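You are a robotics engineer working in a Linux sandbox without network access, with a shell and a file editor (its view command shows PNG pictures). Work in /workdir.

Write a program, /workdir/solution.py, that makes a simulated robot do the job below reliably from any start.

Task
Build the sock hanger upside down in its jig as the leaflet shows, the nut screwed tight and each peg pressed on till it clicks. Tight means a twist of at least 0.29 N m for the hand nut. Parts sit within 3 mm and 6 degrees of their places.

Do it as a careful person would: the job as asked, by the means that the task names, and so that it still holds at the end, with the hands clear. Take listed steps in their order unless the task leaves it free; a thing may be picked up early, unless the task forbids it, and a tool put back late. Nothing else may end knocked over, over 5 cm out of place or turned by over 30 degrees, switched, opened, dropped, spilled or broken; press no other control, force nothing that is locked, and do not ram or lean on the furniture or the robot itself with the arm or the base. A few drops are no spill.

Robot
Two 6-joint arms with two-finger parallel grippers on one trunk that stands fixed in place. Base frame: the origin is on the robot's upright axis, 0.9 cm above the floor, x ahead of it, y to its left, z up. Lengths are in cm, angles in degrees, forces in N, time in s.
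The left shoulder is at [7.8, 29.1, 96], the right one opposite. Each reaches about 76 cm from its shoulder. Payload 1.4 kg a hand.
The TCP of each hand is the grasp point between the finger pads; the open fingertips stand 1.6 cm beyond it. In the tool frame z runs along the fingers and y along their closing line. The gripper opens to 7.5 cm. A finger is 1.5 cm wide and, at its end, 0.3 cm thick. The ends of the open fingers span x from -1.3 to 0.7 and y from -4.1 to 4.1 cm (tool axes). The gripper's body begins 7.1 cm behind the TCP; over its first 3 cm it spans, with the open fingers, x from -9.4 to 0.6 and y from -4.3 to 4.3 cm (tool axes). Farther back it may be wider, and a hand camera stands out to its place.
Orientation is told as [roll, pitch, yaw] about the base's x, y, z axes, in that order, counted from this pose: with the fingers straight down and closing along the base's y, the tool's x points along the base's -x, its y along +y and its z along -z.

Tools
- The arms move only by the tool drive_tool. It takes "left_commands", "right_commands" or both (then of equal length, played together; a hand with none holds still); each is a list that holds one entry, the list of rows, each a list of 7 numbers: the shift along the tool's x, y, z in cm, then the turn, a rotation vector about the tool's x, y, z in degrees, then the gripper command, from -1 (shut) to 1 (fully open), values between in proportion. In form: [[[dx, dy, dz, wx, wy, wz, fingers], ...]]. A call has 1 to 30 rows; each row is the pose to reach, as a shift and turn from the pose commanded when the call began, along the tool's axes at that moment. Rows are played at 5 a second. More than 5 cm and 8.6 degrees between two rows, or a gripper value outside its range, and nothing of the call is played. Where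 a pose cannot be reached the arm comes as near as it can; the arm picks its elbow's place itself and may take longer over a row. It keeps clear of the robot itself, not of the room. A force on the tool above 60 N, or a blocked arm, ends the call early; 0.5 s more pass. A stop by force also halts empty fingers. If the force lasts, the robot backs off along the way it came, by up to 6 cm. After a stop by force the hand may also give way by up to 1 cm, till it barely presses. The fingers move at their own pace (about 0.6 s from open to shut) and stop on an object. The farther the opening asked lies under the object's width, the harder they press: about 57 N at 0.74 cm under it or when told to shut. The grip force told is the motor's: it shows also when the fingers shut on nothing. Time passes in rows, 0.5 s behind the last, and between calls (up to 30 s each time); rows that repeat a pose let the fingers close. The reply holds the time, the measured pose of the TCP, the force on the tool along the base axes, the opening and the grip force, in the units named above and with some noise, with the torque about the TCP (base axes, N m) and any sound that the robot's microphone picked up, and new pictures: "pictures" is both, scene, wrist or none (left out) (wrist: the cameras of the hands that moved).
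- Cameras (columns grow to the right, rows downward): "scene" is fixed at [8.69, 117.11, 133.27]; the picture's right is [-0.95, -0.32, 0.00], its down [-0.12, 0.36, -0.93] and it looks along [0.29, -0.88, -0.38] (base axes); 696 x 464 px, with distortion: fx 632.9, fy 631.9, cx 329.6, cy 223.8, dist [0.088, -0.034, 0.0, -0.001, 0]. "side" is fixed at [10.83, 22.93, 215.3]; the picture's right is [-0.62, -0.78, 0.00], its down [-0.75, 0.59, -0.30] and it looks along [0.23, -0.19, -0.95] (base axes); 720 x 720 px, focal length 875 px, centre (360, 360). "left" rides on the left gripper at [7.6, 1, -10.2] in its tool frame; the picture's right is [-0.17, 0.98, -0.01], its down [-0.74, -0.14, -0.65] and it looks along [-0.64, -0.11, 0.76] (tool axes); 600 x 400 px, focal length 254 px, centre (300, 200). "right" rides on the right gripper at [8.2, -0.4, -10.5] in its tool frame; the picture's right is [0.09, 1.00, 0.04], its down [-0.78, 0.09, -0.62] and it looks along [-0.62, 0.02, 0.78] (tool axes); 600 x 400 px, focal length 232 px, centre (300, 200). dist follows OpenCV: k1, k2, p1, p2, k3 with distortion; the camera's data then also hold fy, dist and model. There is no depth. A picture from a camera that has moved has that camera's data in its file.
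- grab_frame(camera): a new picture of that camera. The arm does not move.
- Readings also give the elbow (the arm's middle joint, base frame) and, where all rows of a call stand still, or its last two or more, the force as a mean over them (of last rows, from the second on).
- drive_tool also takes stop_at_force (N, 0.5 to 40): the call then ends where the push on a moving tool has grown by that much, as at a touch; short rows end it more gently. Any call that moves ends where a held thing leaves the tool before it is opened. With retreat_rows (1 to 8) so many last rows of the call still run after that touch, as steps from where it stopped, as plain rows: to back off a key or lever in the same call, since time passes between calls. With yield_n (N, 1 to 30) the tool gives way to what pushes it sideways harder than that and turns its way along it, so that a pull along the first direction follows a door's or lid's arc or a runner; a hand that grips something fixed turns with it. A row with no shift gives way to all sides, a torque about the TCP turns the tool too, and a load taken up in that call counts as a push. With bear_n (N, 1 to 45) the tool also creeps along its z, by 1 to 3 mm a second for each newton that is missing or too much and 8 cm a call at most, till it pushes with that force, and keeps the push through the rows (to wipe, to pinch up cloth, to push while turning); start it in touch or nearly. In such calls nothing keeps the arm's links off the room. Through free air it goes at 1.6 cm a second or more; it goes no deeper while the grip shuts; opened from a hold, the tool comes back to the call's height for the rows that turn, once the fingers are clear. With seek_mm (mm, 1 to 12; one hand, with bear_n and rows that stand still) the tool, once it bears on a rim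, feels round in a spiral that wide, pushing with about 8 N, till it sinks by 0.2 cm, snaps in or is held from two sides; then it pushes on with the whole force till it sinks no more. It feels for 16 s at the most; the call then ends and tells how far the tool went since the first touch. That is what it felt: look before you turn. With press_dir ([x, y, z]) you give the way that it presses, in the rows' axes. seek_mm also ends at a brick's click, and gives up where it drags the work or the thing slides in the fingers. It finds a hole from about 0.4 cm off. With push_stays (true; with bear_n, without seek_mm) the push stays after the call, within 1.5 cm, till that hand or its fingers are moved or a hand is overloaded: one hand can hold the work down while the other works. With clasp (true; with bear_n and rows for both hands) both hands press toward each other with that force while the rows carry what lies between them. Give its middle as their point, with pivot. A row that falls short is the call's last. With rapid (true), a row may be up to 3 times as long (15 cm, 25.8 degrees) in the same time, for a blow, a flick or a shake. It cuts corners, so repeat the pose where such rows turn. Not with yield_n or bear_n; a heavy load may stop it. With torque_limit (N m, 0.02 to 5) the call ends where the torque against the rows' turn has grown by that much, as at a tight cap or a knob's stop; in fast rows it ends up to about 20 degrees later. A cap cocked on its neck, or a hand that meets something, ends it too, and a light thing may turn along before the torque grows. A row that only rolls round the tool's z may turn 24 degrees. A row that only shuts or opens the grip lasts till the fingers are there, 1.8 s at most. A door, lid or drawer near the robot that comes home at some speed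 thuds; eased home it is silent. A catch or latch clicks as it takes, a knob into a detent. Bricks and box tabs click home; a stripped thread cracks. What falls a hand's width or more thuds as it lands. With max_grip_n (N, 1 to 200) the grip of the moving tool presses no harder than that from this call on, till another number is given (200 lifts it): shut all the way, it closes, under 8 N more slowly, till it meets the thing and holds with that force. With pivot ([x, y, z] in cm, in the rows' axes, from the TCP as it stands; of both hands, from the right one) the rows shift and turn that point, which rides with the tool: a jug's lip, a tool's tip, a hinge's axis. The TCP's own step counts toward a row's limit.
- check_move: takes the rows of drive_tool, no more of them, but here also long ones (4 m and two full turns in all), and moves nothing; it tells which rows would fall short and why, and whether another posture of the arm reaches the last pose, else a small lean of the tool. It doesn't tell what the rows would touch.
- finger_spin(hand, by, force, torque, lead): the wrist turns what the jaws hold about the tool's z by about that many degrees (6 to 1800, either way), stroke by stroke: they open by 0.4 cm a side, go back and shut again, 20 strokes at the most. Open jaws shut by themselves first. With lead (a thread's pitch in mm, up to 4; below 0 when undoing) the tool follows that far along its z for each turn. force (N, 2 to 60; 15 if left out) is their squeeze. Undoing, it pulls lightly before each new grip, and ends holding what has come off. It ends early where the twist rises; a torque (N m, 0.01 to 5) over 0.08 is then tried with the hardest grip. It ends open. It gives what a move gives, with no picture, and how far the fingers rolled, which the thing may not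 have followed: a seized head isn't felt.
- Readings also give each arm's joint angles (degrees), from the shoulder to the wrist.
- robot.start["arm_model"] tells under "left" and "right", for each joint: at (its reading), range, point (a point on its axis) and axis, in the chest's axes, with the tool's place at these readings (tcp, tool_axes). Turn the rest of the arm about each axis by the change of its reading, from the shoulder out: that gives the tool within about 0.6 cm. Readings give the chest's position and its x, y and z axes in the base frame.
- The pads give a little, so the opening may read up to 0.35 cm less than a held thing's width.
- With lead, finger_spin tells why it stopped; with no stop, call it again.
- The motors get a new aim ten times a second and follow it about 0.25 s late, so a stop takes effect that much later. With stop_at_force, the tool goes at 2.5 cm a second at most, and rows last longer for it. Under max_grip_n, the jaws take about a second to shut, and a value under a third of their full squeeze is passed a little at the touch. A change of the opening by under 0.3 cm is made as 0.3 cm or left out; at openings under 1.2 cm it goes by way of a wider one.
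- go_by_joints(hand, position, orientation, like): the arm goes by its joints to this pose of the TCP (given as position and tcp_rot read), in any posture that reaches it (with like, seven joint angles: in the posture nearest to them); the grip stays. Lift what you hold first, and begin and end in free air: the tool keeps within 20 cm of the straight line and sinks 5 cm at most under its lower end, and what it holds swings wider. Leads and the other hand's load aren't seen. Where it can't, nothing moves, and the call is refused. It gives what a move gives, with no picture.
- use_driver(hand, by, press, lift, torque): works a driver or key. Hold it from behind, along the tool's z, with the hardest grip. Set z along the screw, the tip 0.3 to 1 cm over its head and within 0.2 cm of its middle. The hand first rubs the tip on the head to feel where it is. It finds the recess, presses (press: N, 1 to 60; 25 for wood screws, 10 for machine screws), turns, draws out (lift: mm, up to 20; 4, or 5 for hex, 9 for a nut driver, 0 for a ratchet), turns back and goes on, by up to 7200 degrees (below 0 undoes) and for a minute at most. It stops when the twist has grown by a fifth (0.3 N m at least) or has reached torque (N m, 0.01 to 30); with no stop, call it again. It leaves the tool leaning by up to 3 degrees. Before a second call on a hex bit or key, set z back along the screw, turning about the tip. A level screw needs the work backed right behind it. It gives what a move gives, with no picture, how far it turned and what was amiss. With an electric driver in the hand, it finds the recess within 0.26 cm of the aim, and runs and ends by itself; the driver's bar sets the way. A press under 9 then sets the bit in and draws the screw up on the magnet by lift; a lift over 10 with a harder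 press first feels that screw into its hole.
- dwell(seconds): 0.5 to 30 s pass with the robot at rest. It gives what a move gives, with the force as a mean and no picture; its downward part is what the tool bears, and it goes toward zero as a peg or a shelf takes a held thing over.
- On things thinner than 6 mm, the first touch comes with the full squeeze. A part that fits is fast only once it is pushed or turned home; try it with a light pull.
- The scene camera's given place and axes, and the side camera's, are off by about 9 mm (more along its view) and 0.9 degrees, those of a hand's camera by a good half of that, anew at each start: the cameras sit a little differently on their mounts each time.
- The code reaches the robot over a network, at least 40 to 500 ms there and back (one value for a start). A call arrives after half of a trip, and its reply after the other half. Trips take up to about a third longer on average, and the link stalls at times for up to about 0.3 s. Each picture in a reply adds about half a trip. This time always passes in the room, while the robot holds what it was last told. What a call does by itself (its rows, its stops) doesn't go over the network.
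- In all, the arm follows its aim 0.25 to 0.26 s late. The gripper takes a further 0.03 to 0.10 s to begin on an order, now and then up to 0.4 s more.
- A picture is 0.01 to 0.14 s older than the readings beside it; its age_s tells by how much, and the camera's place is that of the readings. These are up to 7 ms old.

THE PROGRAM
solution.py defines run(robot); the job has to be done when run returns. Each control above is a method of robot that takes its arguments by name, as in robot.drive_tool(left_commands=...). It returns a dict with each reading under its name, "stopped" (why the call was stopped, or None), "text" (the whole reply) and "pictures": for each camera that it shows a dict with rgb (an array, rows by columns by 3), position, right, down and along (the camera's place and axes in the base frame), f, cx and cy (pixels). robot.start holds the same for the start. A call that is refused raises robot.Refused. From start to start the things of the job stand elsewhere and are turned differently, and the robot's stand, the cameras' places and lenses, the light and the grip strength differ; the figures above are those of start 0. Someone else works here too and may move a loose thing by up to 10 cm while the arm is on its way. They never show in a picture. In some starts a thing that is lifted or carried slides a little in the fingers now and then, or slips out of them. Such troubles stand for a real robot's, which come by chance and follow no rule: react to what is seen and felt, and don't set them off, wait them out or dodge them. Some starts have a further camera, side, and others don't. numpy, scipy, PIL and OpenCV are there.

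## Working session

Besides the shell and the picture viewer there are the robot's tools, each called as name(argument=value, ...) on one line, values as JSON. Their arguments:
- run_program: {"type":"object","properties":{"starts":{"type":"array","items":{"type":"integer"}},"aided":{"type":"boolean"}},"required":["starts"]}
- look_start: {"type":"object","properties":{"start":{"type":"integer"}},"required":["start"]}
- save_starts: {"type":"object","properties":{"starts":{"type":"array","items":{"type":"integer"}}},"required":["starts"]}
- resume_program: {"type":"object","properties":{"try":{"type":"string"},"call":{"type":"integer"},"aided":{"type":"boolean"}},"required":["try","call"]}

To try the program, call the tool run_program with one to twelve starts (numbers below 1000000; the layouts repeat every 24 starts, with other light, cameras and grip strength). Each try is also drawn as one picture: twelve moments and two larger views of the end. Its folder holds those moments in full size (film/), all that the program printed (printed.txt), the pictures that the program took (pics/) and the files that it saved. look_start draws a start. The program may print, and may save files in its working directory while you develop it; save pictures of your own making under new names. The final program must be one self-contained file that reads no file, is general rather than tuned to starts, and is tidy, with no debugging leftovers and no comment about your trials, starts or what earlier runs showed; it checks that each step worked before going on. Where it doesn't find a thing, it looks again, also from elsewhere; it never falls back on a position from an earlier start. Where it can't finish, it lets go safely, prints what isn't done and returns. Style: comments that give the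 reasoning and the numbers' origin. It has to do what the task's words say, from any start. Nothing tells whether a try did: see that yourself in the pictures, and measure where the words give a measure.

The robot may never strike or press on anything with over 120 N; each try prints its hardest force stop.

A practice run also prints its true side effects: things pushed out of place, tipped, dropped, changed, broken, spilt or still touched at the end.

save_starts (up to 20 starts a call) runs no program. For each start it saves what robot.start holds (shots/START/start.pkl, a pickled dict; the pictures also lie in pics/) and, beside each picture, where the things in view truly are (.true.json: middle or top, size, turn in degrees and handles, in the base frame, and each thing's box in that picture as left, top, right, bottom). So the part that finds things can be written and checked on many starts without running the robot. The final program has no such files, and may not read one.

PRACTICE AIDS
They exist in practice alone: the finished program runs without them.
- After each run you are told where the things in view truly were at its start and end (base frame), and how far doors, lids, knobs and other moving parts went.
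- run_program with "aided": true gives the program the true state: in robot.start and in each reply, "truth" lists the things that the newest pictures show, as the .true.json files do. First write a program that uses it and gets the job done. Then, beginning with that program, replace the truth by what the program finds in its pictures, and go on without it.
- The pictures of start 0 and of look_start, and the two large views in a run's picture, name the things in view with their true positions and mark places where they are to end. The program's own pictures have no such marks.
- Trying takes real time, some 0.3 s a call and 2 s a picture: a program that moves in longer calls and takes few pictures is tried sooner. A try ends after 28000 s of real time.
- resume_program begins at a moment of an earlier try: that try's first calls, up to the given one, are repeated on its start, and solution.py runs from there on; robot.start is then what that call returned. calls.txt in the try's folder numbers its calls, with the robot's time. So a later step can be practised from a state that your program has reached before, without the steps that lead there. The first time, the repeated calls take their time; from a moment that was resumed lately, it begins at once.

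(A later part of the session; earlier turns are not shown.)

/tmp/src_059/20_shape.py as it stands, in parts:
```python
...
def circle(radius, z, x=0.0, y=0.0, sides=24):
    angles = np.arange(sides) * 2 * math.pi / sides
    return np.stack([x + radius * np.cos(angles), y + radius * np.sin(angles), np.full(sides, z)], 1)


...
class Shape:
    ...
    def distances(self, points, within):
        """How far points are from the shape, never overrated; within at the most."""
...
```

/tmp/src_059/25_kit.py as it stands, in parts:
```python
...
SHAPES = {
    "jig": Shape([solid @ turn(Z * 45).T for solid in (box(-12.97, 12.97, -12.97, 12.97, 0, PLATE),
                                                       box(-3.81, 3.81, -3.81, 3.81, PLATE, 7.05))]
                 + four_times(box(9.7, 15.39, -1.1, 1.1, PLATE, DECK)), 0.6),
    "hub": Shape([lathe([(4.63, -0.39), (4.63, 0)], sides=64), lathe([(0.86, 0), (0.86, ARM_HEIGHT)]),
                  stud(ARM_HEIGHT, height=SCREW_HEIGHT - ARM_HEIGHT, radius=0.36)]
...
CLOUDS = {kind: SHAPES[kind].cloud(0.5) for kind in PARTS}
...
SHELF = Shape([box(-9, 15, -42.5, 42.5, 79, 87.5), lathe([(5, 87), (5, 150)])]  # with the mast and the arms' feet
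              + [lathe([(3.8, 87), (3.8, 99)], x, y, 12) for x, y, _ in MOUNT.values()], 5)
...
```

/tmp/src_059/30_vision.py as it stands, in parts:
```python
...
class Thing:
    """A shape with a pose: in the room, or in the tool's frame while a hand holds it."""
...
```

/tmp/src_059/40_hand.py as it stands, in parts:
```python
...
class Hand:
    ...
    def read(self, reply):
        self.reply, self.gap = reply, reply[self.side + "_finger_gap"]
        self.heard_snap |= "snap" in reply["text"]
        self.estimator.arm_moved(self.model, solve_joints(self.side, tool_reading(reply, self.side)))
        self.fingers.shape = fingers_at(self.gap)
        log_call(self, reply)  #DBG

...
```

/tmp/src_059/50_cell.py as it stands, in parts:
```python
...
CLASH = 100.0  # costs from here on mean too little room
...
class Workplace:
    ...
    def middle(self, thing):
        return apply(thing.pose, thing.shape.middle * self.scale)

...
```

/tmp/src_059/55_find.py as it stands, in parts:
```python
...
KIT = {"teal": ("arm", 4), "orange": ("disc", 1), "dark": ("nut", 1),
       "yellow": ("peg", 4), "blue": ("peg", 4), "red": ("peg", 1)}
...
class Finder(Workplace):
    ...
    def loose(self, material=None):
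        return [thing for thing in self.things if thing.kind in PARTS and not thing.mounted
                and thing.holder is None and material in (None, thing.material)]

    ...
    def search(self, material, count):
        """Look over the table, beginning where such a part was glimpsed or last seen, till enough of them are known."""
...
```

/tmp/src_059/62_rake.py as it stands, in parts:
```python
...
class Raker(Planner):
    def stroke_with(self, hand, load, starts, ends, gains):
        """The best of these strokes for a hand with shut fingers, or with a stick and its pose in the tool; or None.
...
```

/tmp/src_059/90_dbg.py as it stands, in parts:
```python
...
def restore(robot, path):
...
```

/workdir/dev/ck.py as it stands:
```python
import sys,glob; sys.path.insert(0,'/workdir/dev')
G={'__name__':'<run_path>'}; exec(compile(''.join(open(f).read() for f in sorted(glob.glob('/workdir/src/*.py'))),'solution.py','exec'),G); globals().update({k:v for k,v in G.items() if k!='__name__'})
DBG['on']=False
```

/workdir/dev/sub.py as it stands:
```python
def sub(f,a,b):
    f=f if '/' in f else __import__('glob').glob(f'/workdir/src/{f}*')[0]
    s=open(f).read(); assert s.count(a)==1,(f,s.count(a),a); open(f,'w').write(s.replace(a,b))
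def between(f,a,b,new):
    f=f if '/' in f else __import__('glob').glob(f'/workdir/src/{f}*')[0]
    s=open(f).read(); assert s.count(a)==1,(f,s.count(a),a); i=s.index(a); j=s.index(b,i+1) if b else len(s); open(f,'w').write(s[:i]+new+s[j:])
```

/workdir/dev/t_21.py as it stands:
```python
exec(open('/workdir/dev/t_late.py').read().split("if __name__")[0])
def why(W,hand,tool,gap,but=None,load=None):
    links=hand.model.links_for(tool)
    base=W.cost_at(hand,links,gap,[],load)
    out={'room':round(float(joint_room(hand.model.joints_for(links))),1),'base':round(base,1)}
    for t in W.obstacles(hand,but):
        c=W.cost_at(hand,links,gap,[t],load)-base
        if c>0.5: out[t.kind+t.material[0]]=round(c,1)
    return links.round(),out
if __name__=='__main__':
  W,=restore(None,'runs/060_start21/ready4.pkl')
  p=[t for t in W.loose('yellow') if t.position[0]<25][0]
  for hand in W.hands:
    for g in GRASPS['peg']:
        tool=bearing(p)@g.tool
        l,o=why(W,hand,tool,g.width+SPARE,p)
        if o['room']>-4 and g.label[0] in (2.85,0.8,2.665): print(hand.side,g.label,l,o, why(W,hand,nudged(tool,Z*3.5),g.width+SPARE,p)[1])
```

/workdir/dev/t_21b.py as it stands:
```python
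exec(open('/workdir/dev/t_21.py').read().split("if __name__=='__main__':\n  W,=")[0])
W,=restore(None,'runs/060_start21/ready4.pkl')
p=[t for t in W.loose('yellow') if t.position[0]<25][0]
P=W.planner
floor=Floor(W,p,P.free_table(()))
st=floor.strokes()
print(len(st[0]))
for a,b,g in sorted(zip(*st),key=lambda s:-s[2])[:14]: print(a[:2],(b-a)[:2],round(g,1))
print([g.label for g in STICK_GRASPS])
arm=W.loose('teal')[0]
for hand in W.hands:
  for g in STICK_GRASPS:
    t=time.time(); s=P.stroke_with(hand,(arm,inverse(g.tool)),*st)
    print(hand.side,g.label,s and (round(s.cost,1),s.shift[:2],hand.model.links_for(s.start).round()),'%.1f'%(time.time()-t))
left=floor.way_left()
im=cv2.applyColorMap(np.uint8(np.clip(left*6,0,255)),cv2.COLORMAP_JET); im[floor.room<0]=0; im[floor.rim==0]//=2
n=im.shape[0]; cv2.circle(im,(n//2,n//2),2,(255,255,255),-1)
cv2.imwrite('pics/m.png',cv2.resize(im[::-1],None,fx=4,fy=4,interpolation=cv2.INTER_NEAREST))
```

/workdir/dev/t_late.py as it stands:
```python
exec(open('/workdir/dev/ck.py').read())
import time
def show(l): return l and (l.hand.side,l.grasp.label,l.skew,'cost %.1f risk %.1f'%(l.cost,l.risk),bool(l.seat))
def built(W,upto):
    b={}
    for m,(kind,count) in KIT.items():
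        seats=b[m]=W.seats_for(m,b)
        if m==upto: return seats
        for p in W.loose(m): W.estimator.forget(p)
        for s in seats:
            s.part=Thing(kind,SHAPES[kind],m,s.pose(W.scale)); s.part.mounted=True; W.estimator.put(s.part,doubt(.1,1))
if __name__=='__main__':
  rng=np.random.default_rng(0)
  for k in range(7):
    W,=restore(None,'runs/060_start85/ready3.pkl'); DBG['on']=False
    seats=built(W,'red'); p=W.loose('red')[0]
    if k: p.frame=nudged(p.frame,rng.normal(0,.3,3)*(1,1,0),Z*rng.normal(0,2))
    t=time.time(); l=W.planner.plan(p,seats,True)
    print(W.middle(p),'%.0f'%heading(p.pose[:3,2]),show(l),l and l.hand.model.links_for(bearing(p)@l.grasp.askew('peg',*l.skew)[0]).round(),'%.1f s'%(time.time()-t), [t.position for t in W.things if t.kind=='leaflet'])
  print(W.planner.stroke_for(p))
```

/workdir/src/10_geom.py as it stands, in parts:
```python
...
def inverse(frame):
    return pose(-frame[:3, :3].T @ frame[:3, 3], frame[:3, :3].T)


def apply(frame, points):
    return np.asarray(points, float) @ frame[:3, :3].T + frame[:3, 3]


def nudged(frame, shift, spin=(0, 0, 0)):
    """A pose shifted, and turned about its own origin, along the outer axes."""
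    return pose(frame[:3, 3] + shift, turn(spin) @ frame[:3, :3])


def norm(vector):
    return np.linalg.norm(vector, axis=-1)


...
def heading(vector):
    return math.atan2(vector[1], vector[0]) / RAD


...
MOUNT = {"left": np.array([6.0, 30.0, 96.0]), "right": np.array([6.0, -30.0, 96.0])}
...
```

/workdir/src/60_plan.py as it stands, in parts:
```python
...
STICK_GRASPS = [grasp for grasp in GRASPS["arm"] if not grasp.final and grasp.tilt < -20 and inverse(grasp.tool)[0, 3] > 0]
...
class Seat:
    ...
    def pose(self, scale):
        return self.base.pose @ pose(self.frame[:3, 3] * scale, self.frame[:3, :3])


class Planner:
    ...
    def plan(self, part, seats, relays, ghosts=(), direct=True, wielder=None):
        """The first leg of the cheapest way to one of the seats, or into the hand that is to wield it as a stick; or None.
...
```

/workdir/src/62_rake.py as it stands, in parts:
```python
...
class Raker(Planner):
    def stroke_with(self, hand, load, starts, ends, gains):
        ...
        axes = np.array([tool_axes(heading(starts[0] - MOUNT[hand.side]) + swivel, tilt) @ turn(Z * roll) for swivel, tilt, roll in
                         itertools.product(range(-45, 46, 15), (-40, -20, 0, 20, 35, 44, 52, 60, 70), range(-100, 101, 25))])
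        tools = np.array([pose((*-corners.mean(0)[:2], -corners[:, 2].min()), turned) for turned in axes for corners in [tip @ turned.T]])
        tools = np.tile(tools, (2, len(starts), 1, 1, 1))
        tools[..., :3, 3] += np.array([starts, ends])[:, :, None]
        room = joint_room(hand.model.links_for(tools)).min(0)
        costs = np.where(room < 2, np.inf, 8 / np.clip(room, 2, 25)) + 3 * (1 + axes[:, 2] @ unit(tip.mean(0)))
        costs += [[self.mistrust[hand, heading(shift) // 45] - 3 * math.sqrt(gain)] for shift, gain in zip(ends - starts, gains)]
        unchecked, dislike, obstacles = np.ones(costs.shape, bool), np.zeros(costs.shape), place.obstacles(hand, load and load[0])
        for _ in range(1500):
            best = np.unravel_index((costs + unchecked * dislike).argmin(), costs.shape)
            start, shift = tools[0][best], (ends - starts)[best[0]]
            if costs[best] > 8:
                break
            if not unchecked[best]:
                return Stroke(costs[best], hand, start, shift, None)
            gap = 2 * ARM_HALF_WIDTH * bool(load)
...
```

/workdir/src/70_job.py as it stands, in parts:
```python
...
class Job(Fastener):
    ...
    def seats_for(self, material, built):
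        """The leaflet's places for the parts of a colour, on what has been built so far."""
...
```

View /workdir/pics/m.png

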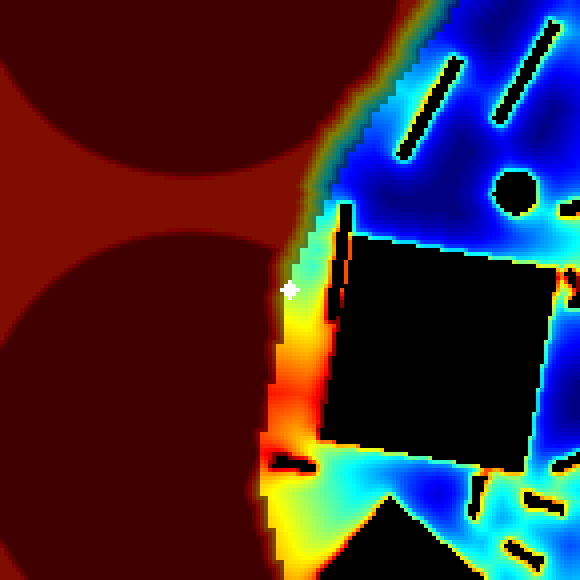

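```bash
cd /workdir; cat src/55_find.py; sed -n 40,105p src/20_shape.py
```

```text
# ---------------------------------------------------------------------------
# Finding things. Colours, seen from above, say roughly where a thing may lie;
# only a fit of its edges makes it count as found.
# ---------------------------------------------------------------------------

KIT = {"teal": ("arm", 4), "orange": ("disc", 1), "dark": ("nut", 1),
       "yellow": ("peg", 4), "blue": ("peg", 4), "red": ("peg", 1)}
# How a part rests on a level top, with its middle over the origin. A peg's jaws hang 3 degrees below its socket.
RESTS = dict.fromkeys(PARTS, pose()) | {"peg": pose((-PEG_LENGTH / 2, 0, PEG_RADIUS + 0.07), turn(Y * 93))}


def footprint(points, yaw, cell, rim):
    """A template of the points' hull, seen from above: it adds up to 1 inside, and to -1 on a rim around it."""
    half = int((norm(points[:, :2]).max() + rim) / cell) + 2
    inside = np.zeros((2 * half + 1,) * 2, np.uint8)
    cells = (points @ turn(Z * yaw).T)[:, :2] / cell + half
    cv2.fillConvexPoly(inside, cv2.convexHull(np.int32(cells * 8)), 1, shift=3)
    around = (ndimage.distance_transform_edt(inside == 0) <= rim / cell) & (inside == 0)
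    return np.float32(inside / inside.sum() - around / max(around.sum(), 1))


def level_grid(middle, reach, cell):
    steps = np.arange(-reach, reach + cell / 2, cell)
    return np.stack([*np.meshgrid(steps + middle[0], steps + middle[1]), np.zeros((len(steps),) * 2)], -1)


def seen_from_above(picture, image, points):
    """An image's values at a grid of points in the room; 0 outside the picture."""
    pixels, depth = picture.project(points)
    return cv2.remap(np.float32(image), np.float32(pixels), None, cv2.INTER_LINEAR) * (depth > 2)


def best_places(scores, grid, yaws, count, apart):
    """The highest peaks of a stack of score maps, one for each yaw: score, position and yaw."""
    top = scores.max(0)
    for _ in range(count):
        at = np.unravel_index(top.argmax(), top.shape)
        yield top[at], grid[at], yaws[scores[(slice(None), *at)].argmax()]
        top[norm(grid - grid[at]) < apart] = -np.inf


def leaflet_layers():
    """The leaflet shows as print higher up, and as paper that is paler than the table before and beside it."""
    def strip(z, y0, y1, ahead=0.0):
        x = z * math.tan(LEAFLET_LEAN * RAD) + ahead
        return box(x - 0.7, x + 0.7, y0, y1, z, z)[0]

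    layers = [("print", strip(z, -20, 20), 0, 1) for z in (11, 16, 21)]
    for sign in (1, -1):
        layers.append(("white", strip(0, -21, 21, 1.4 * sign), 0, 2 * sign))
        layers += [("white", strip(4, end * (21 - 0.5 * sign), end * (21 - 4 * sign)), 0, 0.6 * sign) for end in (1, -1)]
    return layers


class Finder(Workplace):
    def __init__(self, robot):
        super().__init__(robot)
        self.ground, self.eyes, self.last_seen, self.glimpses = None, [], {}, {}

    def recall(self, hand, picture):
        """Put an arm's model back to where a picture was taken."""
        self.estimator.arm_moved(hand.model, picture.joints)
        picture.pose = hand.model.camera

    def find_fixture(self, views, kind, material, layers, period, table):
        """Search all pictures at once. A layer is (material, points of a level outline, width of its rim, weight)."""
        grid, yaws = level_grid((45, 0), 80, 1.0), np.arange(0, period, 5)
        scores = np.zeros((len(yaws), *grid.shape[:2]))
        clear = [~(picture.hidden | picture.mask(self.things + [self.shelf], self.scale, 3)) for _, picture in views]
        votes = {look: [(2 * likeness(picture.rgb, look) - 1) * free for (_, picture), free in zip(views, clear)]
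                 for look in {layer[0] for layer in layers}}
        for look, points, rim, weight in layers:
            level = grid + Z * (table + points[0, 2])
            total, count = (sum(seen_from_above(picture, image, level) for (_, picture), image in zip(views, images))
                            for images in (votes[look], clear))
            evidence = np.float32(total / (count + 1))
            scores += [weight * cv2.filter2D(evidence, -1, footprint(points, yaw, 1.0, rim)) for yaw in yaws]
        if kind == "leaflet":  # it faces the robot and can't stand in the jig
            scores[np.abs(angle_gap(yaws[:, None, None], np.arctan2(grid[..., 1], grid[..., 0]) / RAD)) > 45] = -np.inf
            scores[:, norm((grid - self.jig.position)[..., :2]) < 18] = -np.inf
        found = []
        for _, position, yaw in best_places(scores, grid, yaws, 3, 5):
            thing = Thing(kind, SHAPES[kind], material, pose(position + Z * table, turn(Z * yaw)), scales=kind != "leaflet")
            slack = doubt((1.3, 1.3, 1.0 if kind == "jig" else 0.02), (0.05, 5 if kind == "leaflet" else 0.05, 3), turn(Z * yaw))
            worth = []
            for hand, picture in views:
                self.recall(hand, picture)
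                fit = self.fit(hand, picture, thing, slack)
                worth.append(fit.support**2 * fit.outline)
            found.append((sum(worth), thing, worth))
        _, thing, worth = max(found, key=lambda entry: entry[0])
        dbg("fixture", kind, [(round(f[0]), f[1].position, round(heading(f[1].pose[:3, 0]))) for f in found])  #DBG
        self.estimator.put(thing, slack, self.jig)
        # Weak evidence first, while the arms' errors are large; the leaflet's print is easily taken for its edge.
        for scatter, index in itertools.product((200, 60 if kind == "leaflet" else 15), np.argsort(worth)[::-1]):
            self.recall(*views[index])
            thing.trust += self.track(*views[index], thing, scatter, 0.45)
        if not thing.trust and kind != "leaflet":  # an unsure leaflet is still worth keeping clear of
            self.estimator.forget(thing)
            return None
        return thing

    def find_fixtures(self, views):
        """Find the jig with its hub, the pin board and the leaflet."""
        plate, top = SHAPES["jig"].corners[0][4:], circle(4, DECK)
        self.jig = self.find_fixture(views, "jig", "wood", [("wood", plate, 4, 1), ("white", top, 0, 0.5)], 90, TABLE_GUESS)
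        if self.jig is None:
            raise Setback("the jig is not in sight")
        self.hub = Thing("hub", SHAPES["hub"], "white", self.jig.pose @ pose(Z * DECK * self.scale))
        self.hub.mounted = True
        self.estimator.put(self.hub, doubt((0.08, 0.08, 0.03), (0.1, 0.1, 0.8)), self.jig)
        self.find_fixture(views, "board", "wood", [("wood", SHAPES["board"].corners[0][4:], 3, 1)], 90, self.table)
        self.find_fixture(views, "leaflet", "white", leaflet_layers(), 360, self.table)

    def heights(self, points, kinds=("jig", "board"), but=None):
        """The height above the table of what lies under each point, up to a part's thickness above the plates."""
        levels = np.arange(0.1, 2.6, 0.2) * self.scale
        probes = (points[:, None] * (1, 1, 0) + np.outer(self.table + levels, Z)).reshape(-1, 3)
        filled = np.zeros(len(probes), bool)
        for thing in self.things:
            if thing is not but and thing.holder is None and thing.kind in kinds:
                filled |= thing.shape.distances(apply(inverse(thing.pose), probes) / self.scale, 0.1) < 0
        return (filled.reshape(len(points), -1) * (levels + 0.1 * self.scale)).max(1)

    def resting(self, kind, position, yaw, but=None):
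        """The pose of a part that lies there with its middle lowest, and its doubt, which is larger near a step."""
        frame = pose((*position[:2], self.table), turn(Z * yaw))
        rest = pose(RESTS[kind][:3, 3] * self.scale, RESTS[kind][:3, :3])
        cloud = apply(rest, CLOUDS[kind] * self.scale)
        even = np.ptp(self.heights(apply(frame, cloud * (1.05, 1.2, 1)), ("jig", "board", *PARTS), but)) < 0.1
        lift, tilt = (0.03, 0.5) if even else (0.2, 3 if kind == "arm" else 7)
        spin = (12, max(tilt, 2), 7) if kind == "peg" else (tilt, tilt, 5)
        along = np.linspace(cloud[:, 0].min(), cloud[:, 0].max(), 21)
        under = np.minimum(self.heights(apply(frame, np.outer(along, X))), PLATE * self.scale)
        slopes = np.linspace(-0.3, 0.3, 31)
        middles = (under - np.outer(slopes, along)).max(1)
        propped = pose(Z * middles.min(), turn(-Y * math.atan(slopes[middles.argmin()]) / RAD))
        return frame @ propped @ rest, doubt((0.35, 0.35, lift), spin, frame[:3, :3])

    def other_ways(self, part):
        """Poses that look much like a part's own: the same way round, and end for end."""
        ends = [part.pose]
        if part.kind in ("arm", "peg"):
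            middle = Z * PEG_LENGTH / 2 * self.scale if part.kind == "peg" else 0 * Z
            along = part.pose[:3, 2 if part.kind == "peg" else 0]
            aside = unit(np.cross(Z, along))
            flip = turn(180 * np.cross(along, aside)) @ turn(aside * 6 * (part.kind == "peg"))
            ends.append(nudged(part.pose @ pose(middle), 0, turn_of(flip)) @ pose(-middle))
        rolls = range(0, 180, {"peg": 90, "standing peg": 45}.get(part.kind, 180))
        return [[end @ pose(axes=turn(Z * roll)) for roll in rolls] for end in ends]

    def try_ways(self, hand, picture, part, slack):
        """The best fit for each way round of a part."""
        others = [thing for thing in self.screens() if thing is not part]
        fits = []
        for frames in self.other_ways(part):
            twins = [Thing(part.kind, part.shape, part.material, frame) for frame in frames]
            for twin in twins:
                twin.tints = part.tints
            fits.append(max((self.estimator.fit(hand.model, picture, twin, others, slack) for twin in twins),
                            key=lambda fit: fit.merit))
        return fits

    def review(self, hand, picture, part):
        """Check a loose part against a picture: is it still there, and which way round? Tells whether it was seen."""
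        middle = self.middle(part)
        if not picture.contains(middle):
            return False
        sharpness = min(picture.focal[0] / norm(middle - picture.pose[:3, 3]) / 10, 1.5)**2  # 1 at 10 pixels a cm
        fits = self.try_ways(hand, picture, part, doubt((0.2, 0.2, 0.1), 5 if part.kind == "peg" else 2))
        weight = sharpness * min(fit.shown for fit in fits)**2
        support = max(fit.support for fit in fits)
        part.trust = min(part.trust + weight * np.interp(support, (0.35, 0.6, 0.8), (-3, 0, 1)), 2)
        dbg("      review", part.material, middle, "w %.2f" % weight, [(round(f.support, 2), round(f.merit, 2)) for f in fits], "trust %.1f bias %.2f" % (part.trust, part.bias))  #DBG
        if part.trust < 0:
            self.lose(part)
        if support < 0.6:
            return False
        part.bias = min(part.bias + weight * (fits[0].merit - fits[-1].merit), 0.3)
        best = fits[0] if part.bias >= 0 else fits[-1]
        if not np.allclose(best.start, part.pose) and (part.bias < 0 or weight > 0.4):
            self.enter(part, best.start)
        part.bias = abs(part.bias)
        self.estimator.loosen(part, doubt((0.05, 0.05, 0.01), 0.5))
        if self.track(hand, picture, part):
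            return True
        self.enter(part, best.pose)  # it has been pushed a little
        return self.track(hand, picture, part)

    def lose(self, part):
        self.last_seen[part.material] = self.glimpses[part.material] = self.middle(part)
        self.estimator.forget(part)

    def enter(self, part, frame):
        middle = apply(frame, part.shape.middle * self.scale)
        part.frame = frame
        yaw = heading(frame[:3, 2 if part.kind == "peg" else 0])
        self.estimator.put(part, self.resting(part.kind, middle, yaw, part)[1], self.jig)

    def discover(self, hand, picture, material):
        """Enter the parts of one colour that a picture shows and that aren't known yet."""
        kind = KIT[material][0]
        outline = apply(RESTS[kind], CLOUDS[kind]) * self.scale
        height = self.table + outline[:, 2].mean()
        like = likeness(picture.rgb, material)
        if material in ("yellow", "orange", "red"):  # on and near wood, only what is more vivid than the wood counts
            wood = self.jig.tints.get(hand.side, COLOURS["wood"][::2])
            hue, saturation, _ = hsv(picture.rgb)
            like *= ramp(np.abs(angle_gap(hue, wood[0])) / 50 + saturation - wood[1], 0.1, 0.25)
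        blind = picture.hidden | picture.mask([self.shelf] + [t for t in self.things if t.kind == "leaflet"], self.scale, 3)
        known = picture.mask([thing for thing in self.things if thing.kind in PARTS], self.scale, 2)
        count, labels, boxes, centres = cv2.connectedComponentsWithStats(np.uint8((like > 0.5) & ~blind & ~known))
        area = cv2.contourArea(cv2.convexHull(np.float32(outline[:, :2])))
        yaws = np.arange(0, 180, {"arm": 6, "peg": 12}.get(kind, 180))
        for label in range(1, count):
            centre = picture.on_level(centres[label], height)
            reach = norm(centre - picture.pose[:3, 3])
            share = boxes[label, cv2.CC_STAT_AREA] * (picture.project(centre)[1] / picture.focal[0])**2 / area
            if not 0.2 < share < 8 or reach > 55:
                continue
            grid = level_grid(centre, 2 * SHAPES[kind].radius + 3, 0.25)
            level = grid + Z * (height + min(self.heights(centre[None])[0], PLATE))
            blob = cv2.dilate(np.uint8(labels == label), np.ones((5, 5), np.uint8)) * like
            for _ in range(1 + int(share)):
                plan = seen_from_above(picture, blob * ~known, level)
                scores = np.array([cv2.filter2D(plan, -1, footprint(outline, yaw, 0.25, 0.5)) for yaw in yaws])
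                places = [place for place in best_places(scores, grid, yaws, 2, 1.0) if place[0] > 0.2]
                part = next(filter(None, (self.prove(hand, picture, material, *place[1:]) for place in places)), None)
                if part is None:
                    break
                known |= picture.mask([part], self.scale, 2)

    def prove(self, hand, picture, material, position, yaw):
        """Enter a part that is thought to lie there, if its edges bear that out."""
        def attempt(kind, position):
            frame, slack = self.resting(kind, position, yaw)
            fits = self.try_ways(hand, picture, Thing(kind, SHAPES[kind], material, frame), slack)
            return max(fits, key=lambda fit: fit.merit), slack

        fit, slack = attempt(KIT[material][0], position)
        if fit.thing.kind == "peg":  # one that stands looks much like one that lies farther off
            middle = self.middle(fit.thing)
            upright = attempt("standing peg", picture.on_level(picture.project(middle)[0], middle[2] + PEG_LENGTH / 2 - PEG_RADIUS))
            if upright[0].merit > fit.merit + 0.1:
                fit, slack = upright
        middle = apply(fit.pose, fit.thing.shape.middle * self.scale)
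        dbg("      prove", material, fit.thing.kind, middle, "merit %.2f" % fit.merit, "sup %.2f shown %.2f out %.0f sur %.1f" % (fit.support, fit.shown, fit.outline, fit.surprise))  #DBG
        taken = any(thing.shape.distances(apply(inverse(thing.pose), middle[None]) / self.scale, 1)[0] < 0.25
                    for thing in self.things if thing.kind in PARTS)
        if taken:
            return None
        # Where it has been glimpsed before, less of it needs to show: a part close behind the jig's block never shows whole.
        least = 0.35 if norm(middle - self.glimpses.get(material, 0)) < 3 and fit.support > 0.8 else 0.6
        if fit.support < 0.72 or fit.shown < least or fit.surprise > 5:
            if fit.support > 0.6:
                self.glimpses[material] = middle
            return None
        part = fit.thing
        self.estimator.put(part, slack, self.jig)
        self.estimator.believe(hand.model, fit, 3)
        self.review(hand, picture, part)
        return part

    def scan(self, hand, picture):
        """Bring everything that a picture shows up to date; gives the loose parts that were seen again."""
        for thing in self.things:
            if thing.kind in ("jig", "board"):
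                self.track(hand, picture, thing)
        seen = [part for part in self.loose() if self.review(hand, picture, part)]
        for material, (_, count) in KIT.items():
            if sum(t.material == material and (t.mounted or t in seen or t.holder is not None) for t in self.things) < count:
                self.discover(hand, picture, material)
        return seen

    def loose(self, material=None):
        return [thing for thing in self.things if thing.kind in PARTS and not thing.mounted
                and thing.holder is None and material in (None, thing.material)]

    def in_sight(self, eye, points):
        """Which points no fixture and no mounted part hides from an eye."""
        free = np.ones(len(points), bool)
        for thing in self.things + [self.shelf]:
            if thing.mounted or thing.kind not in PARTS:
                into, size = inverse(thing.pose), self.scale if thing.scales else 1.0
                free &= ~thing.shape.hides(apply(into, eye) / size, apply(into, points) / size)
        return free

    def inspect(self, target):
        """Take a close picture of a place, from another side than the last times; gives the hand and the picture."""
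        options = []
        around = target + circle(2.2, 0.3, sides=8)
        for hand, swivel, tilt, reach in itertools.product(self.hands, (0, -35, 35, -75, 75, -90, 90), (-15, 0, 15, 30), (20, 25, 32)):
            outward, camera = heading(target - MOUNT[hand.side]), hand.model.camera_on_tool
            axes = tool_axes(outward + swivel, tilt)
            # The place is to show a little above the picture's middle, clear of the fingers.
            eye = target - axes @ camera[:3, :3] @ turn(X * 18) @ Z * reach
            if abs(swivel) == 90:  # with the place at the picture's side, the tool can lean, and the camera gets farther out
                axes = turn(-30 * turn(Z * outward)[:, 1]) @ axes
            links = hand.model.links_for(pose(eye - axes @ camera[:3, 3], axes))
            if joint_room(hand.model.joints_for(links)) > 1:
                cost = reach / 8 + abs(swivel) / 80 + abs(tilt) / 40 + 8 * np.mean(~self.in_sight(eye, around))
                cost += sum(3 * ramp(norm(eye - old), 12, 0) for old in self.eyes[-12:]) + 0.4 * hand.parked
                options.append((cost, hand, links, eye))
        for _, hand, links, eye in sorted(options, key=lambda option: option[0]):
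            if self.cost_at(hand, links, hand.OPEN, self.obstacles(hand), hand.load, 1.5) < 0.5:
                self.eyes.append(eye)
                self.travel(hand, links, None if hand.held else hand.OPEN, picture=True)
                return hand, hand.picture()
        raise Setback("no camera can get near that place")

    def search(self, material, count):
        """Look over the table, beginning where such a part was glimpsed or last seen, till enough of them are known."""
        points = level_grid((45, 0), 80, 4).reshape(-1, 3) + Z * (self.table + 1.5)
        hull = cv2.convexHull(np.float32(self.ground))
        beyond = np.array([-cv2.pointPolygonTest(hull, (float(x), float(y)), True) for x, y, _ in points])
        order = norm(points - self.last_seen.get(material, self.jig.position)) + 3 * np.maximum(beyond, 0)
        left = (beyond < 18) & (self.heights(points) < 2)
        looked = []
        for _ in range(30):
            if len(self.loose(material)) >= count or not left.any():
                break
            target = self.glimpses.get(material)
            if target is None or self.heights(target[None], PARTS)[0] or sum(norm(target - old) < 4 for old in looked) > 2:
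                target = points[left][order[left].argmin()]
            looked.append(target)
            left &= norm(points - target) > 5
            with contextlib.suppress(Setback):
                hand, picture = self.inspect(target)
                self.scan(hand, picture)
                eye = picture.pose[:3, 3]
                shown = seen_from_above(picture, ~picture.hidden, points[None])[0] > 0.5
                whole = [self.in_sight(eye, points + shift) for shift in circle(1.5, 0, sides=3)]
                left &= ~(shown & picture.contains(points, 25) & np.all(whole, 0) & (norm(points - eye) < 34))

    def gather(self, material, count, enough=None):
        """Make sure of this many loose parts of a colour, or of enough to go on: where and which way round they lie."""
        for _ in range(2):
            self.search(material, enough or count)
            for part, _ in itertools.product(self.loose(material), range(2)):
                if part in self.things and (part.trust < 1 or part.bias < {"arm": 0.04, "peg": 0.12}.get(part.kind, 0)):
                    with contextlib.suppress(Setback):
                        self.scan(*self.inspect(self.middle(part)))
            for part in sorted(self.loose(material), key=lambda part: -part.trust)[count:]:
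                self.estimator.forget(part)  # more than the kit has

    def survey(self):
        """Calibrate the cameras, sweep them over the table from above the leaflet's height, and find everything."""
        views = []
        for hand in self.hands:
            self.calibrate(hand)
            hand.follow([hand.park], opening=hand.OPEN, picture=True)
            views.append((hand, hand.picture()))
        for hand in self.hands:
            for outward, *others in ((45, 8, -8, 82), (0, 15, -22, 77), (-45, 15, -22, 77), (-55, 0, 3, 84), (-10, 0, 3, 84)):
                hand.follow([np.array([outward * np.sign(hand.park[0]), *others, 0, 0])], picture=True)
                views.append((hand, hand.picture()))
            hand.follow([hand.park])
        try:
            self.find_fixtures(views)
            for view in views:
                self.recall(*view)
                self.scan(*view)
        finally:
            for hand in self.hands:
                hand.read(hand.reply)
        self.mark_ground()
        return True

    def take_stock(self):
        for material, (_, count) in KIT.items():
            self.gather(material, count)
        self.mark_ground()
        dbg('STOCK', round(self.scale, 3), [(p.material, round(p.trust, 1), round(p.bias, 2)) for p in self.loose()]); checkpoint(self, 'stock')  #DBG
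        return True

    def mark_ground(self):
        """The table reaches as far as things stand on it, and presumably a little farther sideways; lay_down feels for it."""
        corners = [apply(thing.pose, thing.shape.corners[0] * self.scale) for thing in self.things if thing.trust >= 1]
        self.ground = feet = np.vstack([points[points[:, 2] < self.table + 3, :2] for points in corners])
        for thing, side in itertools.product(self.things, (70, -70)):
            if thing.kind == "leaflet" and thing.trust >= 1:  # it faces the table's front edge
                self.ground = np.vstack([self.ground, feet + 12 * turn(Z * (heading(thing.pose[:3, 0]) + side))[:2, 0]])

        self.radii = np.array([norm(c - m).max() for c, m in zip(self.corners, self.centres)])
        every = np.vstack(self.corners)
        self.middle = (every.min(0) + every.max(0)) / 2
        self.radius = norm(every - self.middle).max()
        self.planes = []
        edges = []  # start, end and the normals of the two faces
        for rings, centre in zip(solids, self.centres):
            onward = np.roll(rings, -1, 1)
            sides = unit(np.cross(onward[1:] - rings[:-1], rings[1:] - onward[:-1]))
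            sides *= np.sign(((rings[:-1] - centre) * sides).sum(-1))[..., None]
            caps = unit(np.cross(rings[[0, -1]], onward[[0, -1]]).sum(1))
            caps *= np.sign(((rings[[0, -1], 0] - centre) * caps).sum(-1))[:, None]
            normals = np.vstack([sides.reshape(-1, 3), caps])
            self.planes.append((normals, (rings.reshape(-1, 3) @ normals.T).max(0)))
            tiers = np.concatenate([caps[0] + 0 * sides[:1], sides, caps[1] + 0 * sides[:1]])
            edges.append(np.stack([rings, onward, tiers[:-1], tiers[1:]], 2).reshape(-1, 4, 3))
            edges.append(np.stack([rings[:-1], rings[1:], sides, np.roll(sides, 1, 1)], 2).reshape(-1, 4, 3))
        for rim in rims:
            edges.append(np.stack([rim, np.roll(rim, -1, 0), Z + 0 * rim, Z + 0 * rim], 1))
        edges = np.vstack(edges)
        lengths = norm(edges[:, 1] - edges[:, 0])
        counts = np.ceil(lengths / step + 0.01).astype(int)
        along = np.concatenate([(np.arange(n) + 0.5) / n for n in counts])[:, None]
        start, end, self.face_a, self.face_b = np.repeat(edges, counts, 0).transpose(1, 0, 2)
        self.points = start + along * (end - start)
        self.tangents = unit(end - start)
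        self.lengths = np.repeat(lengths / counts, counts)
        bend = (self.face_a * self.face_b).sum(1)
        self.is_rim = bend > 0.99999
        self.is_sharp = bend < 0.6  # flatter folds show only as an outline
        for normals, limits in self.planes:  # and seams between solids don't show at all
            for probes in (self.points + k * (self.face_a - self.face_b) for k in (0.02, -0.02)):
                self.is_sharp &= (probes @ normals.T - limits).max(1) > 0

    def hides(self, eye, points):
        """Which points lie behind the shape as seen from eye (all in the shape's frame)."""
        hidden = np.zeros(len(points), bool)
        reach = norm(points - eye)
        rays = (points - eye) / reach[:, None]
        offsets = self.centres - eye
        near = (offsets**2).sum(1) - (rays @ offsets.T)**2 < self.radii**2
        for k in np.flatnonzero(near.any(0)):
            normals, limits = self.planes[k]
            chosen = np.flatnonzero(near[:, k] & ~hidden)
            rate = rays[chosen] @ normals.T + 1e-12
            at = (limits - normals @ eye - 0.004) / rate
            enter = np.where(rate < 0, at, 0).max(1, initial=0)
            leave = np.where(rate > 0, at, np.inf).min(1, initial=np.inf)
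            hidden[chosen] = (enter < leave) & (enter < reach[chosen])
        return hidden

    def distances(self, points, within):
        """How far points are from the shape, never overrated; within at the most."""
        out = np.full(len(points), float(within))
        near = norm(points[:, None] - self.centres) - self.radii < within
        for k in np.flatnonzero(near.any(0)):
            normals, limits = self.planes[k]
            out[near[:, k]] = np.minimum(out[near[:, k]], (points[near[:, k]] @ normals.T - limits).max(1))
        return out

    def cloud(self, step):
        """The corners and edges, thinned to about one point a step."""
        points = np.vstack(self.corners + [self.points])
        return points[np.unique(np.round(points / step), axis=0, return_index=True)[1]]
```

```bash
cd /workdir; ls runs/*/stock.pkl | tr '\n' ' '; cat > dev/t_frag.py <<'E'
exec(open('/workdir/dev/t_late.py').read().split("if __name__")[0])
import re
seen={}
for f in sorted(glob.glob('runs/*/stock.pkl')): seen[int(re.search(r'start(\d+)',f)[1])]=f
for s,f in sorted(seen.items())[int(sys.argv[1])::2]:
  try: W,=restore(None,f)
  except Exception as e: print(s,'ERR',e); continue
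  b,ghosts={},[]
  for m,(kind,count) in KIT.items():
    seats=b[m]=W.seats_for(m,b)
    for seat in seats:
        seat.part=Thing(kind,SHAPES[kind],m,seat.pose(W.scale)); seat.part.mounted=True; ghosts.append(seat.part)
    for p in W.loose(m):
        mid=W.middle(p); d=min(norm((mid-q)[:2]) for q in MOUNT.values())
        if kind=='arm' or d<54 and mid[0]>25: continue
        l=W.planner.plan(p,seats,True,ghosts)
        if not l or l.risk>11: print(s,m,mid[:2].round(),'d %.0f'%d,'already bad',flush=True); continue
        f0=p.frame; r=[]
        for sh in circle(1,0,sides=3):
            p.frame=nudged(f0,sh); k=W.planner.plan(p,seats,True,ghosts); r.append(round(k.risk) if k else None)
        p.frame=f0
        print(s,m,mid[:2].round(),'d %.0f jig %.0f risk %.1f'%(d,norm(mid-W.jig.position),l.risk),r,flush=True)
E
(timeout 560 python dev/t_frag.py 0 > /tmp/f0.txt 2>&1 &  timeout 560 python dev/t_frag.py 1 > /tmp/f1.txt 2>&1; wait); cat /tmp/f0.txt /tmp/f1.txt | wc -l; cat /tmp/f0.txt /tmp/f1.txt | grep -c "already";  cat /tmp/f0.txt /tmp/f1.txt | grep -E "None|\[.*[ \[][1-9][0-9][],]" | grep -v already | head -50; tail -qn1 /tmp/f0.txt /tmp/f1.txt
```

```text
runs/022_start31/stock.pkl runs/022_start37/stock.pkl runs/023_start10/stock.pkl runs/023_start24/stock.pkl runs/023_start31/stock.pkl runs/023_start37/stock.pkl runs/024_start1/stock.pkl runs/024_start2/stock.pkl runs/025_start1/stock.pkl runs/025_start3/stock.pkl runs/027_start1/stock.pkl runs/027_start12/stock.pkl runs/028_start1/stock.pkl runs/028_start12/stock.pkl runs/028_start2/stock.pkl runs/028_start4/stock.pkl runs/031_start24/stock.pkl runs/031_start31/stock.pkl runs/032_start10/stock.pkl runs/032_start15/stock.pkl runs/032_start37/stock.pkl runs/032_start7/stock.pkl runs/034_start0/stock.pkl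 runs/034_start10/stock.pkl runs/034_start12/stock.pkl runs/034_start7/stock.pkl runs/035_start10/stock.pkl runs/035_start13/stock.pkl runs/035_start6/stock.pkl runs/035_start8/stock.pkl runs/036_start10/stock.pkl runs/036_start11/stock.pkl runs/036_start14/stock.pkl runs/036_start16/stock.pkl runs/036_start5/stock.pkl runs/036_start9/stock.pkl runs/042_start0/stock.pkl runs/042_start12/stock.pkl runs/042_start15/stock.pkl runs/042_start17/stock.pkl runs/042_start18/stock.pkl runs/042_start19/stock.pkl runs/044_start25/stock.pkl runs/044_start27/stock.pkl runs/044_start28/stock.pkl runs/044_start30/stock.pkl runs/044_start32/stock.pkl runs/044_start33/stock.pkl runs/044_start34/stock.pkl runs/044_start35/stock.pkl runs/045_start30/stock.pkl runs/045_start36/stock.pkl runs/045_start38/stock.pkl runs/045_start39/stock.pkl runs/045_start40/stock.pkl runs/045_start41/stock.pkl runs/045_start42/stock.pkl runs/045_start43/stock.pkl runs/046_start30/stock.pkl runs/046_start39/stock.pkl runs/046_start42/stock.pkl runs/046_start48/stock.pkl runs/046_start49/stock.pkl runs/046_start50/stock.pkl runs/046_start51/stock.pkl runs/046_start52/stock.pkl runs/048_start30/stock.pkl runs/048_start39/stock.pkl runs/048_start53/stock.pkl runs/048_start54/stock.pkl runs/048_start55/stock.pkl runs/048_start56/stock.pkl runs/048_start57/stock.pkl runs/048_start58/stock.pkl runs/049_start57/stock.pkl runs/049_start59/stock.pkl runs/049_start60/stock.pkl runs/049_start61/stock.pkl runs/049_start62/stock.pkl runs/049_start63/stock.pkl runs/049_start64/stock.pkl runs/049_start65/stock.pkl runs/049_start66/stock.pkl runs/049_start67/stock.pkl runs/051_start61/stock.pkl runs/051_start62/stock.pkl runs/051_start65/stock.pkl runs/051_start66/stock.pkl runs/051_start72/stock.pkl runs/051_start73/stock.pkl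 runs/051_start74/stock.pkl runs/051_start75/stock.pkl runs/052_start66/stock.pkl runs/052_start76/stock.pkl runs/052_start77/stock.pkl runs/052_start78/stock.pkl runs/052_start79/stock.pkl runs/052_start80/stock.pkl runs/052_start81/stock.pkl runs/052_start82/stock.pkl runs/052_start83/stock.pkl runs/052_start84/stock.pkl runs/060_start21/stock.pkl runs/060_start85/stock.pkl 230
57
37 blue [59. -6.] d 58 jig 15 risk 1.9 [2, 12, 2]
39 orange [ 63. -44.] d 58 jig 19 risk 2.5 [None, 2, 3]
59 blue [61. -6.] d 61 jig 16 risk 10.9 [12, 21, None]
61 blue [59. -6.] d 58 jig 15 risk 1.9 [2, 12, 2]
65 blue [59.  1.] d 61 jig 17 risk 8.0 [14, 7, 15]
75 blue [ 64. -17.] d 60 jig 20 risk 5.3 [8, 7, 13]
85 blue [59. -6.] d 58 jig 15 risk 2.3 [2, 13, 2]
85 red [65.  1.] d 66 jig 19 risk 6.9 [5, 4, None]
3 blue [ 64. -17.] d 60 jig 20 risk 4.6 [8, 6, 11]
11 blue [62. -6.] d 61 jig 16 risk 10.9 [12, 12, 13]
13 blue [59. -6.] d 58 jig 15 risk 9.5 [9, 20, 8]
27 blue [ 64. -17.] d 60 jig 20 risk 4.5 [8, 15, 14]
30 orange [69. 13.] d 66 jig 23 risk 8.0 [None, 2, None]
38 yellow [ 20. -35.] d 14 jig 37 risk 9.4 [7, 16, 9]
38 blue [ 22. -31.] d 16 jig 33 risk 7.6 [7, 2, 19]
54 orange [69. 13.] d 66 jig 23 risk 3.6 [None, 2, None]
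62 blue [ 22. -31.] d 16 jig 33 risk 6.4 [5, 8, 23]
78 orange [69. 13.] d 66 jig 24 risk 4.1 [None, 2, None]
85 red [65.  1.] d 66 jig 19 risk 6.9 [5, 4, None]
84 blue [ 69. -20.] d 64 jig 29 risk 3.9 [5, 4, 4]
```

```bash
cd /workdir; cp -r src /tmp/src_060; python - <<'E'
exec(open('/workdir/dev/sub.py').read())
sub('62','''        unchecked, dislike, obstacles = np.ones''','''        for thing in (place.shelf, place.jig):  # a quick sieve: most poses would put the gripper's body into one of these
            for frames in inverse(thing.pose) @ tools:
                open_ = costs < 8
                body = np.einsum("nij,pj->npi", frames[open_, :3, :3], hand.body[::9, :3]) + frames[open_, None, :3, 3]
                gaps = thing.shape.distances(body.reshape(-1, 3), 1).reshape(body.shape[:2])
                costs[open_] += np.where(gaps.min(1) < 0, np.inf, 0)
        unchecked, dislike, obstacles = np.ones''')
E
python dev/t_21b.py | tail -8
```

```text
left (-4.2, 0.22, 180, -32) None 5.2
left (-4.2, 0.22, 180, -24) None 5.2
left (3.6, 0.22, 0, -32) None 5.4
left (3.6, 0.22, 0, -24) None 5.1
right (-4.2, 0.22, 180, -32) None 5.9
right (-4.2, 0.22, 180, -24) None 5.4
right (3.6, 0.22, 0, -32) None 5.7
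right (3.6, 0.22, 0, -24) None 5.5
```

```bash
cd /workdir; cat > dev/t_21c.py <<'E'
exec(open('/workdir/dev/t_21b.py').read().split("print(len(st[0]))")[0])
import collections
arm=W.loose('teal')[0]
print(collections.Counter(round(heading(b-a)) for a,b,g in zip(*st)))
for a,b,g in zip(*st):
    if a[0]>16.8: print(a[:2],(b-a)[:2],round(g,1))
log=[]
orig=P.cost_of
def spy(hand,tool,gaps,obst,load=None):
    c=orig(hand,tool,gaps,obst,load); log.append((hand,tool,gaps[0],load,c,len(obst))); return c
P.cost_of=spy
for hand in W.hands:
    log.clear()
    P.stroke_with(hand,(arm,inverse(STICK_GRASPS[-1].tool)),*st)
    cnt=collections.Counter()
    for h,tool,gap,load,c,n in log[::5]:
        if c==math.inf:
            ks=set()
            for rise in (0,1.5,3.5):
                o=why(W,h,nudged(tool,Z*rise),gap,arm,load)[1]; o2=why(W,h,nudged(tool,Z*rise),gap,arm)[1]
                ks|={k+('' if o2.get(k,0)>90 else '(stick)') for k,v in o.items() if v>90 and k!='room'}
            cnt[n,tuple(sorted(ks))]+=1
    print(hand.side,cnt.most_common(6))
E
python dev/t_21c.py
```

```text
Counter({60: 40, 40: 32, 0: 28, 20: 28, 80: 25, -20: 24, -40: 23, -60: 21, -80: 14, -100: 12, -120: 8, 100: 4})
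[ 18.31 -12.57] [2.3  1.93] 0.7
[ 19.38 -12.54] [1.5 2.6] 0.8
[ 20.14 -12.46] [0.52 2.95] 0.7
[17.57 -8.95] [-1.5 -2.6] 1.0
[16.81 -9.03] [-0.52 -2.95] 1.6
[ 17.42 -12.75] [2.3  1.93] 0.9
[ 18.64 -12.69] [1.5 2.6] 0.9
[ 19.47 -12.55] [0.52 2.95] 0.6
[17.48 -8.95] [-0.52 -2.95] 0.8
[ 17.96 -12.76] [1.5 2.6] 1.5
[ 18.78 -12.73] [0.52 2.95] 1.2
[17.46 -8.89] [ 0.52 -2.95] 0.8
[ 17.22 -12.91] [1.5 2.6] 2.2
[ 18.09 -12.91] [0.52 2.95] 1.9
[17.42 -8.93] [ 1.5 -2.6] 1.8
[ 17.42 -13.  ] [0.52 2.95] 1.7
[18.09 -8.77] [ 1.5 -2.6] 1.3
[17.31 -9.02] [ 2.3  -1.93] 1.7
[18.76 -8.62] [ 1.5 -2.6] 1.0
[18.06 -8.9 ] [ 2.3  -1.93] 1.2
[16.9  -9.22] [ 2.82 -1.03] 1.6
[19.42 -8.47] [ 1.5 -2.6] 0.6
[18.74 -8.72] [ 2.3  -1.93] 0.7
[17.81 -9.07] [ 2.82 -1.03] 1.0
[ 16.85 -13.79] [3.75 3.15] 0.5
[ 18.43 -14.18] [2.45 4.24] 0.6
[ 19.81 -14.33] [0.85 4.83] 0.6
[18.52 -7.31] [-2.45 -4.24] 0.8
[17.14 -7.16] [-0.85 -4.83] 1.4
[ 17.69 -14.34] [2.45 4.24] 0.7
[17.81 -7.07] [-0.85 -4.83] 0.7
[ 17.01 -14.4 ] [2.45 4.24] 1.3
[ 18.45 -14.6 ] [0.85 4.83] 1.0
[17.13 -7.02] [ 0.85 -4.83] 0.6
[ 17.76 -14.78] [0.85 4.83] 1.7
[ 17.09 -14.87] [0.85 4.83] 1.5
[17.14 -7.13] [ 2.45 -4.24] 1.1
[17.81 -6.97] [ 2.45 -4.24] 0.8
[ 19.38 -12.54] [2.7  4.68] 0.8
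[17.57 -8.95] [-2.7  -4.68] 1.2
[16.81 -9.03] [-0.94 -5.32] 2.1
[ 17.42 -12.75] [4.14 3.47] 1.6
[ 18.64 -12.69] [2.7  4.68] 0.9
[18.31 -8.8 ] [-2.7  -4.68] 0.6
[17.48 -8.95] [-0.94 -5.32] 1.6
[ 17.96 -12.76] [2.7  4.68] 1.5
[ 17.22 -12.91] [2.7  4.68] 3.0
[ 17.42 -13.  ] [0.94 5.32] 0.8
[17.31 -9.02] [ 4.14 -3.47] 0.7
[18.76 -8.62] [ 2.7  -4.68] 0.7
[ 16.83 -13.17] [-0.94  5.32] 1.0
[ 18.43 -14.18] [3.65 6.32] 0.6
[18.52 -7.31] [-3.65 -6.32] 1.0
[17.14 -7.16] [-1.27 -7.19] 1.9
[ 17.69 -14.34] [3.65 6.32] 0.7
[17.81 -7.07] [-1.27 -7.19] 1.4
[ 17.01 -14.4 ] [3.65 6.32] 1.3
[ 17.09 -14.87] [1.27 7.19] 0.6
[17.81 -6.97] [ 3.65 -6.32] 0.5
[ 17.16 -15.04] [-1.27  7.19] 0.8
[17.57 -8.95] [-4.3  -7.45] 1.2
[16.81 -9.03] [-1.49 -8.47] 2.1
[ 18.64 -12.69] [4.3  7.45] 0.8
[18.31 -8.8 ] [-4.3  -7.45] 0.6
[17.48 -8.95] [-1.49 -8.47] 1.7
[ 17.96 -12.76] [4.3  7.45] 1.0
[ 17.22 -12.91] [4.3  7.45] 1.9
[ 17.42 -13.  ] [1.49 8.47] 1.2
[ 16.83 -13.17] [-1.49  8.47] 1.2
[18.52 -7.31] [-5.25 -9.09] 1.0
[17.14 -7.16] [ -1.82 -10.34] 1.9
[ 17.69 -14.34] [5.25 9.09] 0.6
[17.81 -7.07] [ -1.82 -10.34] 1.5
[ 17.01 -14.4 ] [5.25 9.09] 0.8
[ 17.09 -14.87] [ 1.82 10.34] 1.0
[ 17.16 -15.04] [-1.82 10.34] 1.0
left [((20, ('base', 'shelfd')), 200), ((20, ('shelfd', 'shelfd(stick)')), 28), ((20, ('shelfd(stick)',)), 23), ((20, ('shelfd',)), 22), ((20, ('base', 'shelfd', 'shelfd(stick)')), 13), ((20, ('base', 'shelfd(stick)')), 9)]
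right [((20, ('base', 'shelfd')), 111), ((20, ('shelfd', 'shelfd(stick)')), 79), ((20, ('shelfd(stick)',)), 63), ((20, ('shelfd',)), 29), ((20, ('base', 'shelfd', 'shelfd(stick)')), 7), ((20, ('jigw(stick)', 'shelfd(stick)')), 4)]
```

```bash
cd /workdir; python - <<'E'
exec(open('/workdir/dev/sub.py').read())
between('62','''        for thing in (place.shelf, place.jig):''','''        unchecked, dislike, obstacles = np.ones''','''        skin = np.vstack([hand.body[::12, :3], hand.FINGER_POINTS[::15, :3], *(apply(load[1], CLOUDS["arm"][::9]) if load else ())])
        for frames in tools:  # a quick sieve: close to the robot, nearly all of these poses clash with its shelf
            close = (costs < 8) & (frames[..., 0, 3] < 28)
            points = np.einsum("nij,pj->npi", frames[close, :3, :3], skin) + frames[close, None, :3, 3]
            costs[close] += CLASH * (SHELF.distances(points.reshape(-1, 3), 2).reshape(points.shape[:2]) < 1.5).any(1)
''')
E
sed -n '/def stroke_with/,/return None/p' src/62_rake.py | sed -n 12,24p; python dev/t_21b.py | tail -8
```

```text
        tools = np.tile(tools, (2, len(starts), 1, 1, 1))
        tools[..., :3, 3] += np.array([starts, ends])[:, :, None]
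        room = joint_room(hand.model.links_for(tools)).min(0)
        costs = np.where(room < 2, np.inf, 8 / np.clip(room, 2, 25)) + 3 * (1 + axes[:, 2] @ unit(tip.mean(0)))
        costs += [[self.mistrust[hand, heading(shift) // 45] - 3 * math.sqrt(gain)] for shift, gain in zip(ends - starts, gains)]
        skin = np.vstack([hand.body[::12, :3], hand.FINGER_POINTS[::15, :3], *(apply(load[1], CLOUDS["arm"][::9]) if load else ())])
        for frames in tools:  # a quick sieve: close to the robot, nearly all of these poses clash with its shelf
            close = (costs < 8) & (frames[..., 0, 3] < 28)
            points = np.einsum("nij,pj->npi", frames[close, :3, :3], skin) + frames[close, None, :3, 3]
            costs[close] += CLASH * (SHELF.distances(points.reshape(-1, 3), 2).reshape(points.shape[:2]) < 1.5).any(1)
        unchecked, dislike, obstacles = np.ones(costs.shape, bool), np.zeros(costs.shape), place.obstacles(hand, load and load[0])
        for _ in range(1500):
            best = np.unravel_index((costs + unchecked * dislike).argmin(), costs.shape)
left (-4.2, 0.22, 180, -32) None 5.8
left (-4.2, 0.22, 180, -24) (-2.0, array([2.7 , 4.68]), array([-63.,  25.,  30., -14., -24.,  -6.])) 4.9
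left (3.6, 0.22, 0, -32) None 5.9
left (3.6, 0.22, 0, -24) (-2.1, array([2.7 , 4.68]), array([-65.,  51., -20.,  42., -10., -23.])) 4.8
right (-4.2, 0.22, 180, -32) None 6.0
right (-4.2, 0.22, 180, -24) None 6.2
right (3.6, 0.22, 0, -32) None 5.9
right (3.6, 0.22, 0, -24) None 6.4
```

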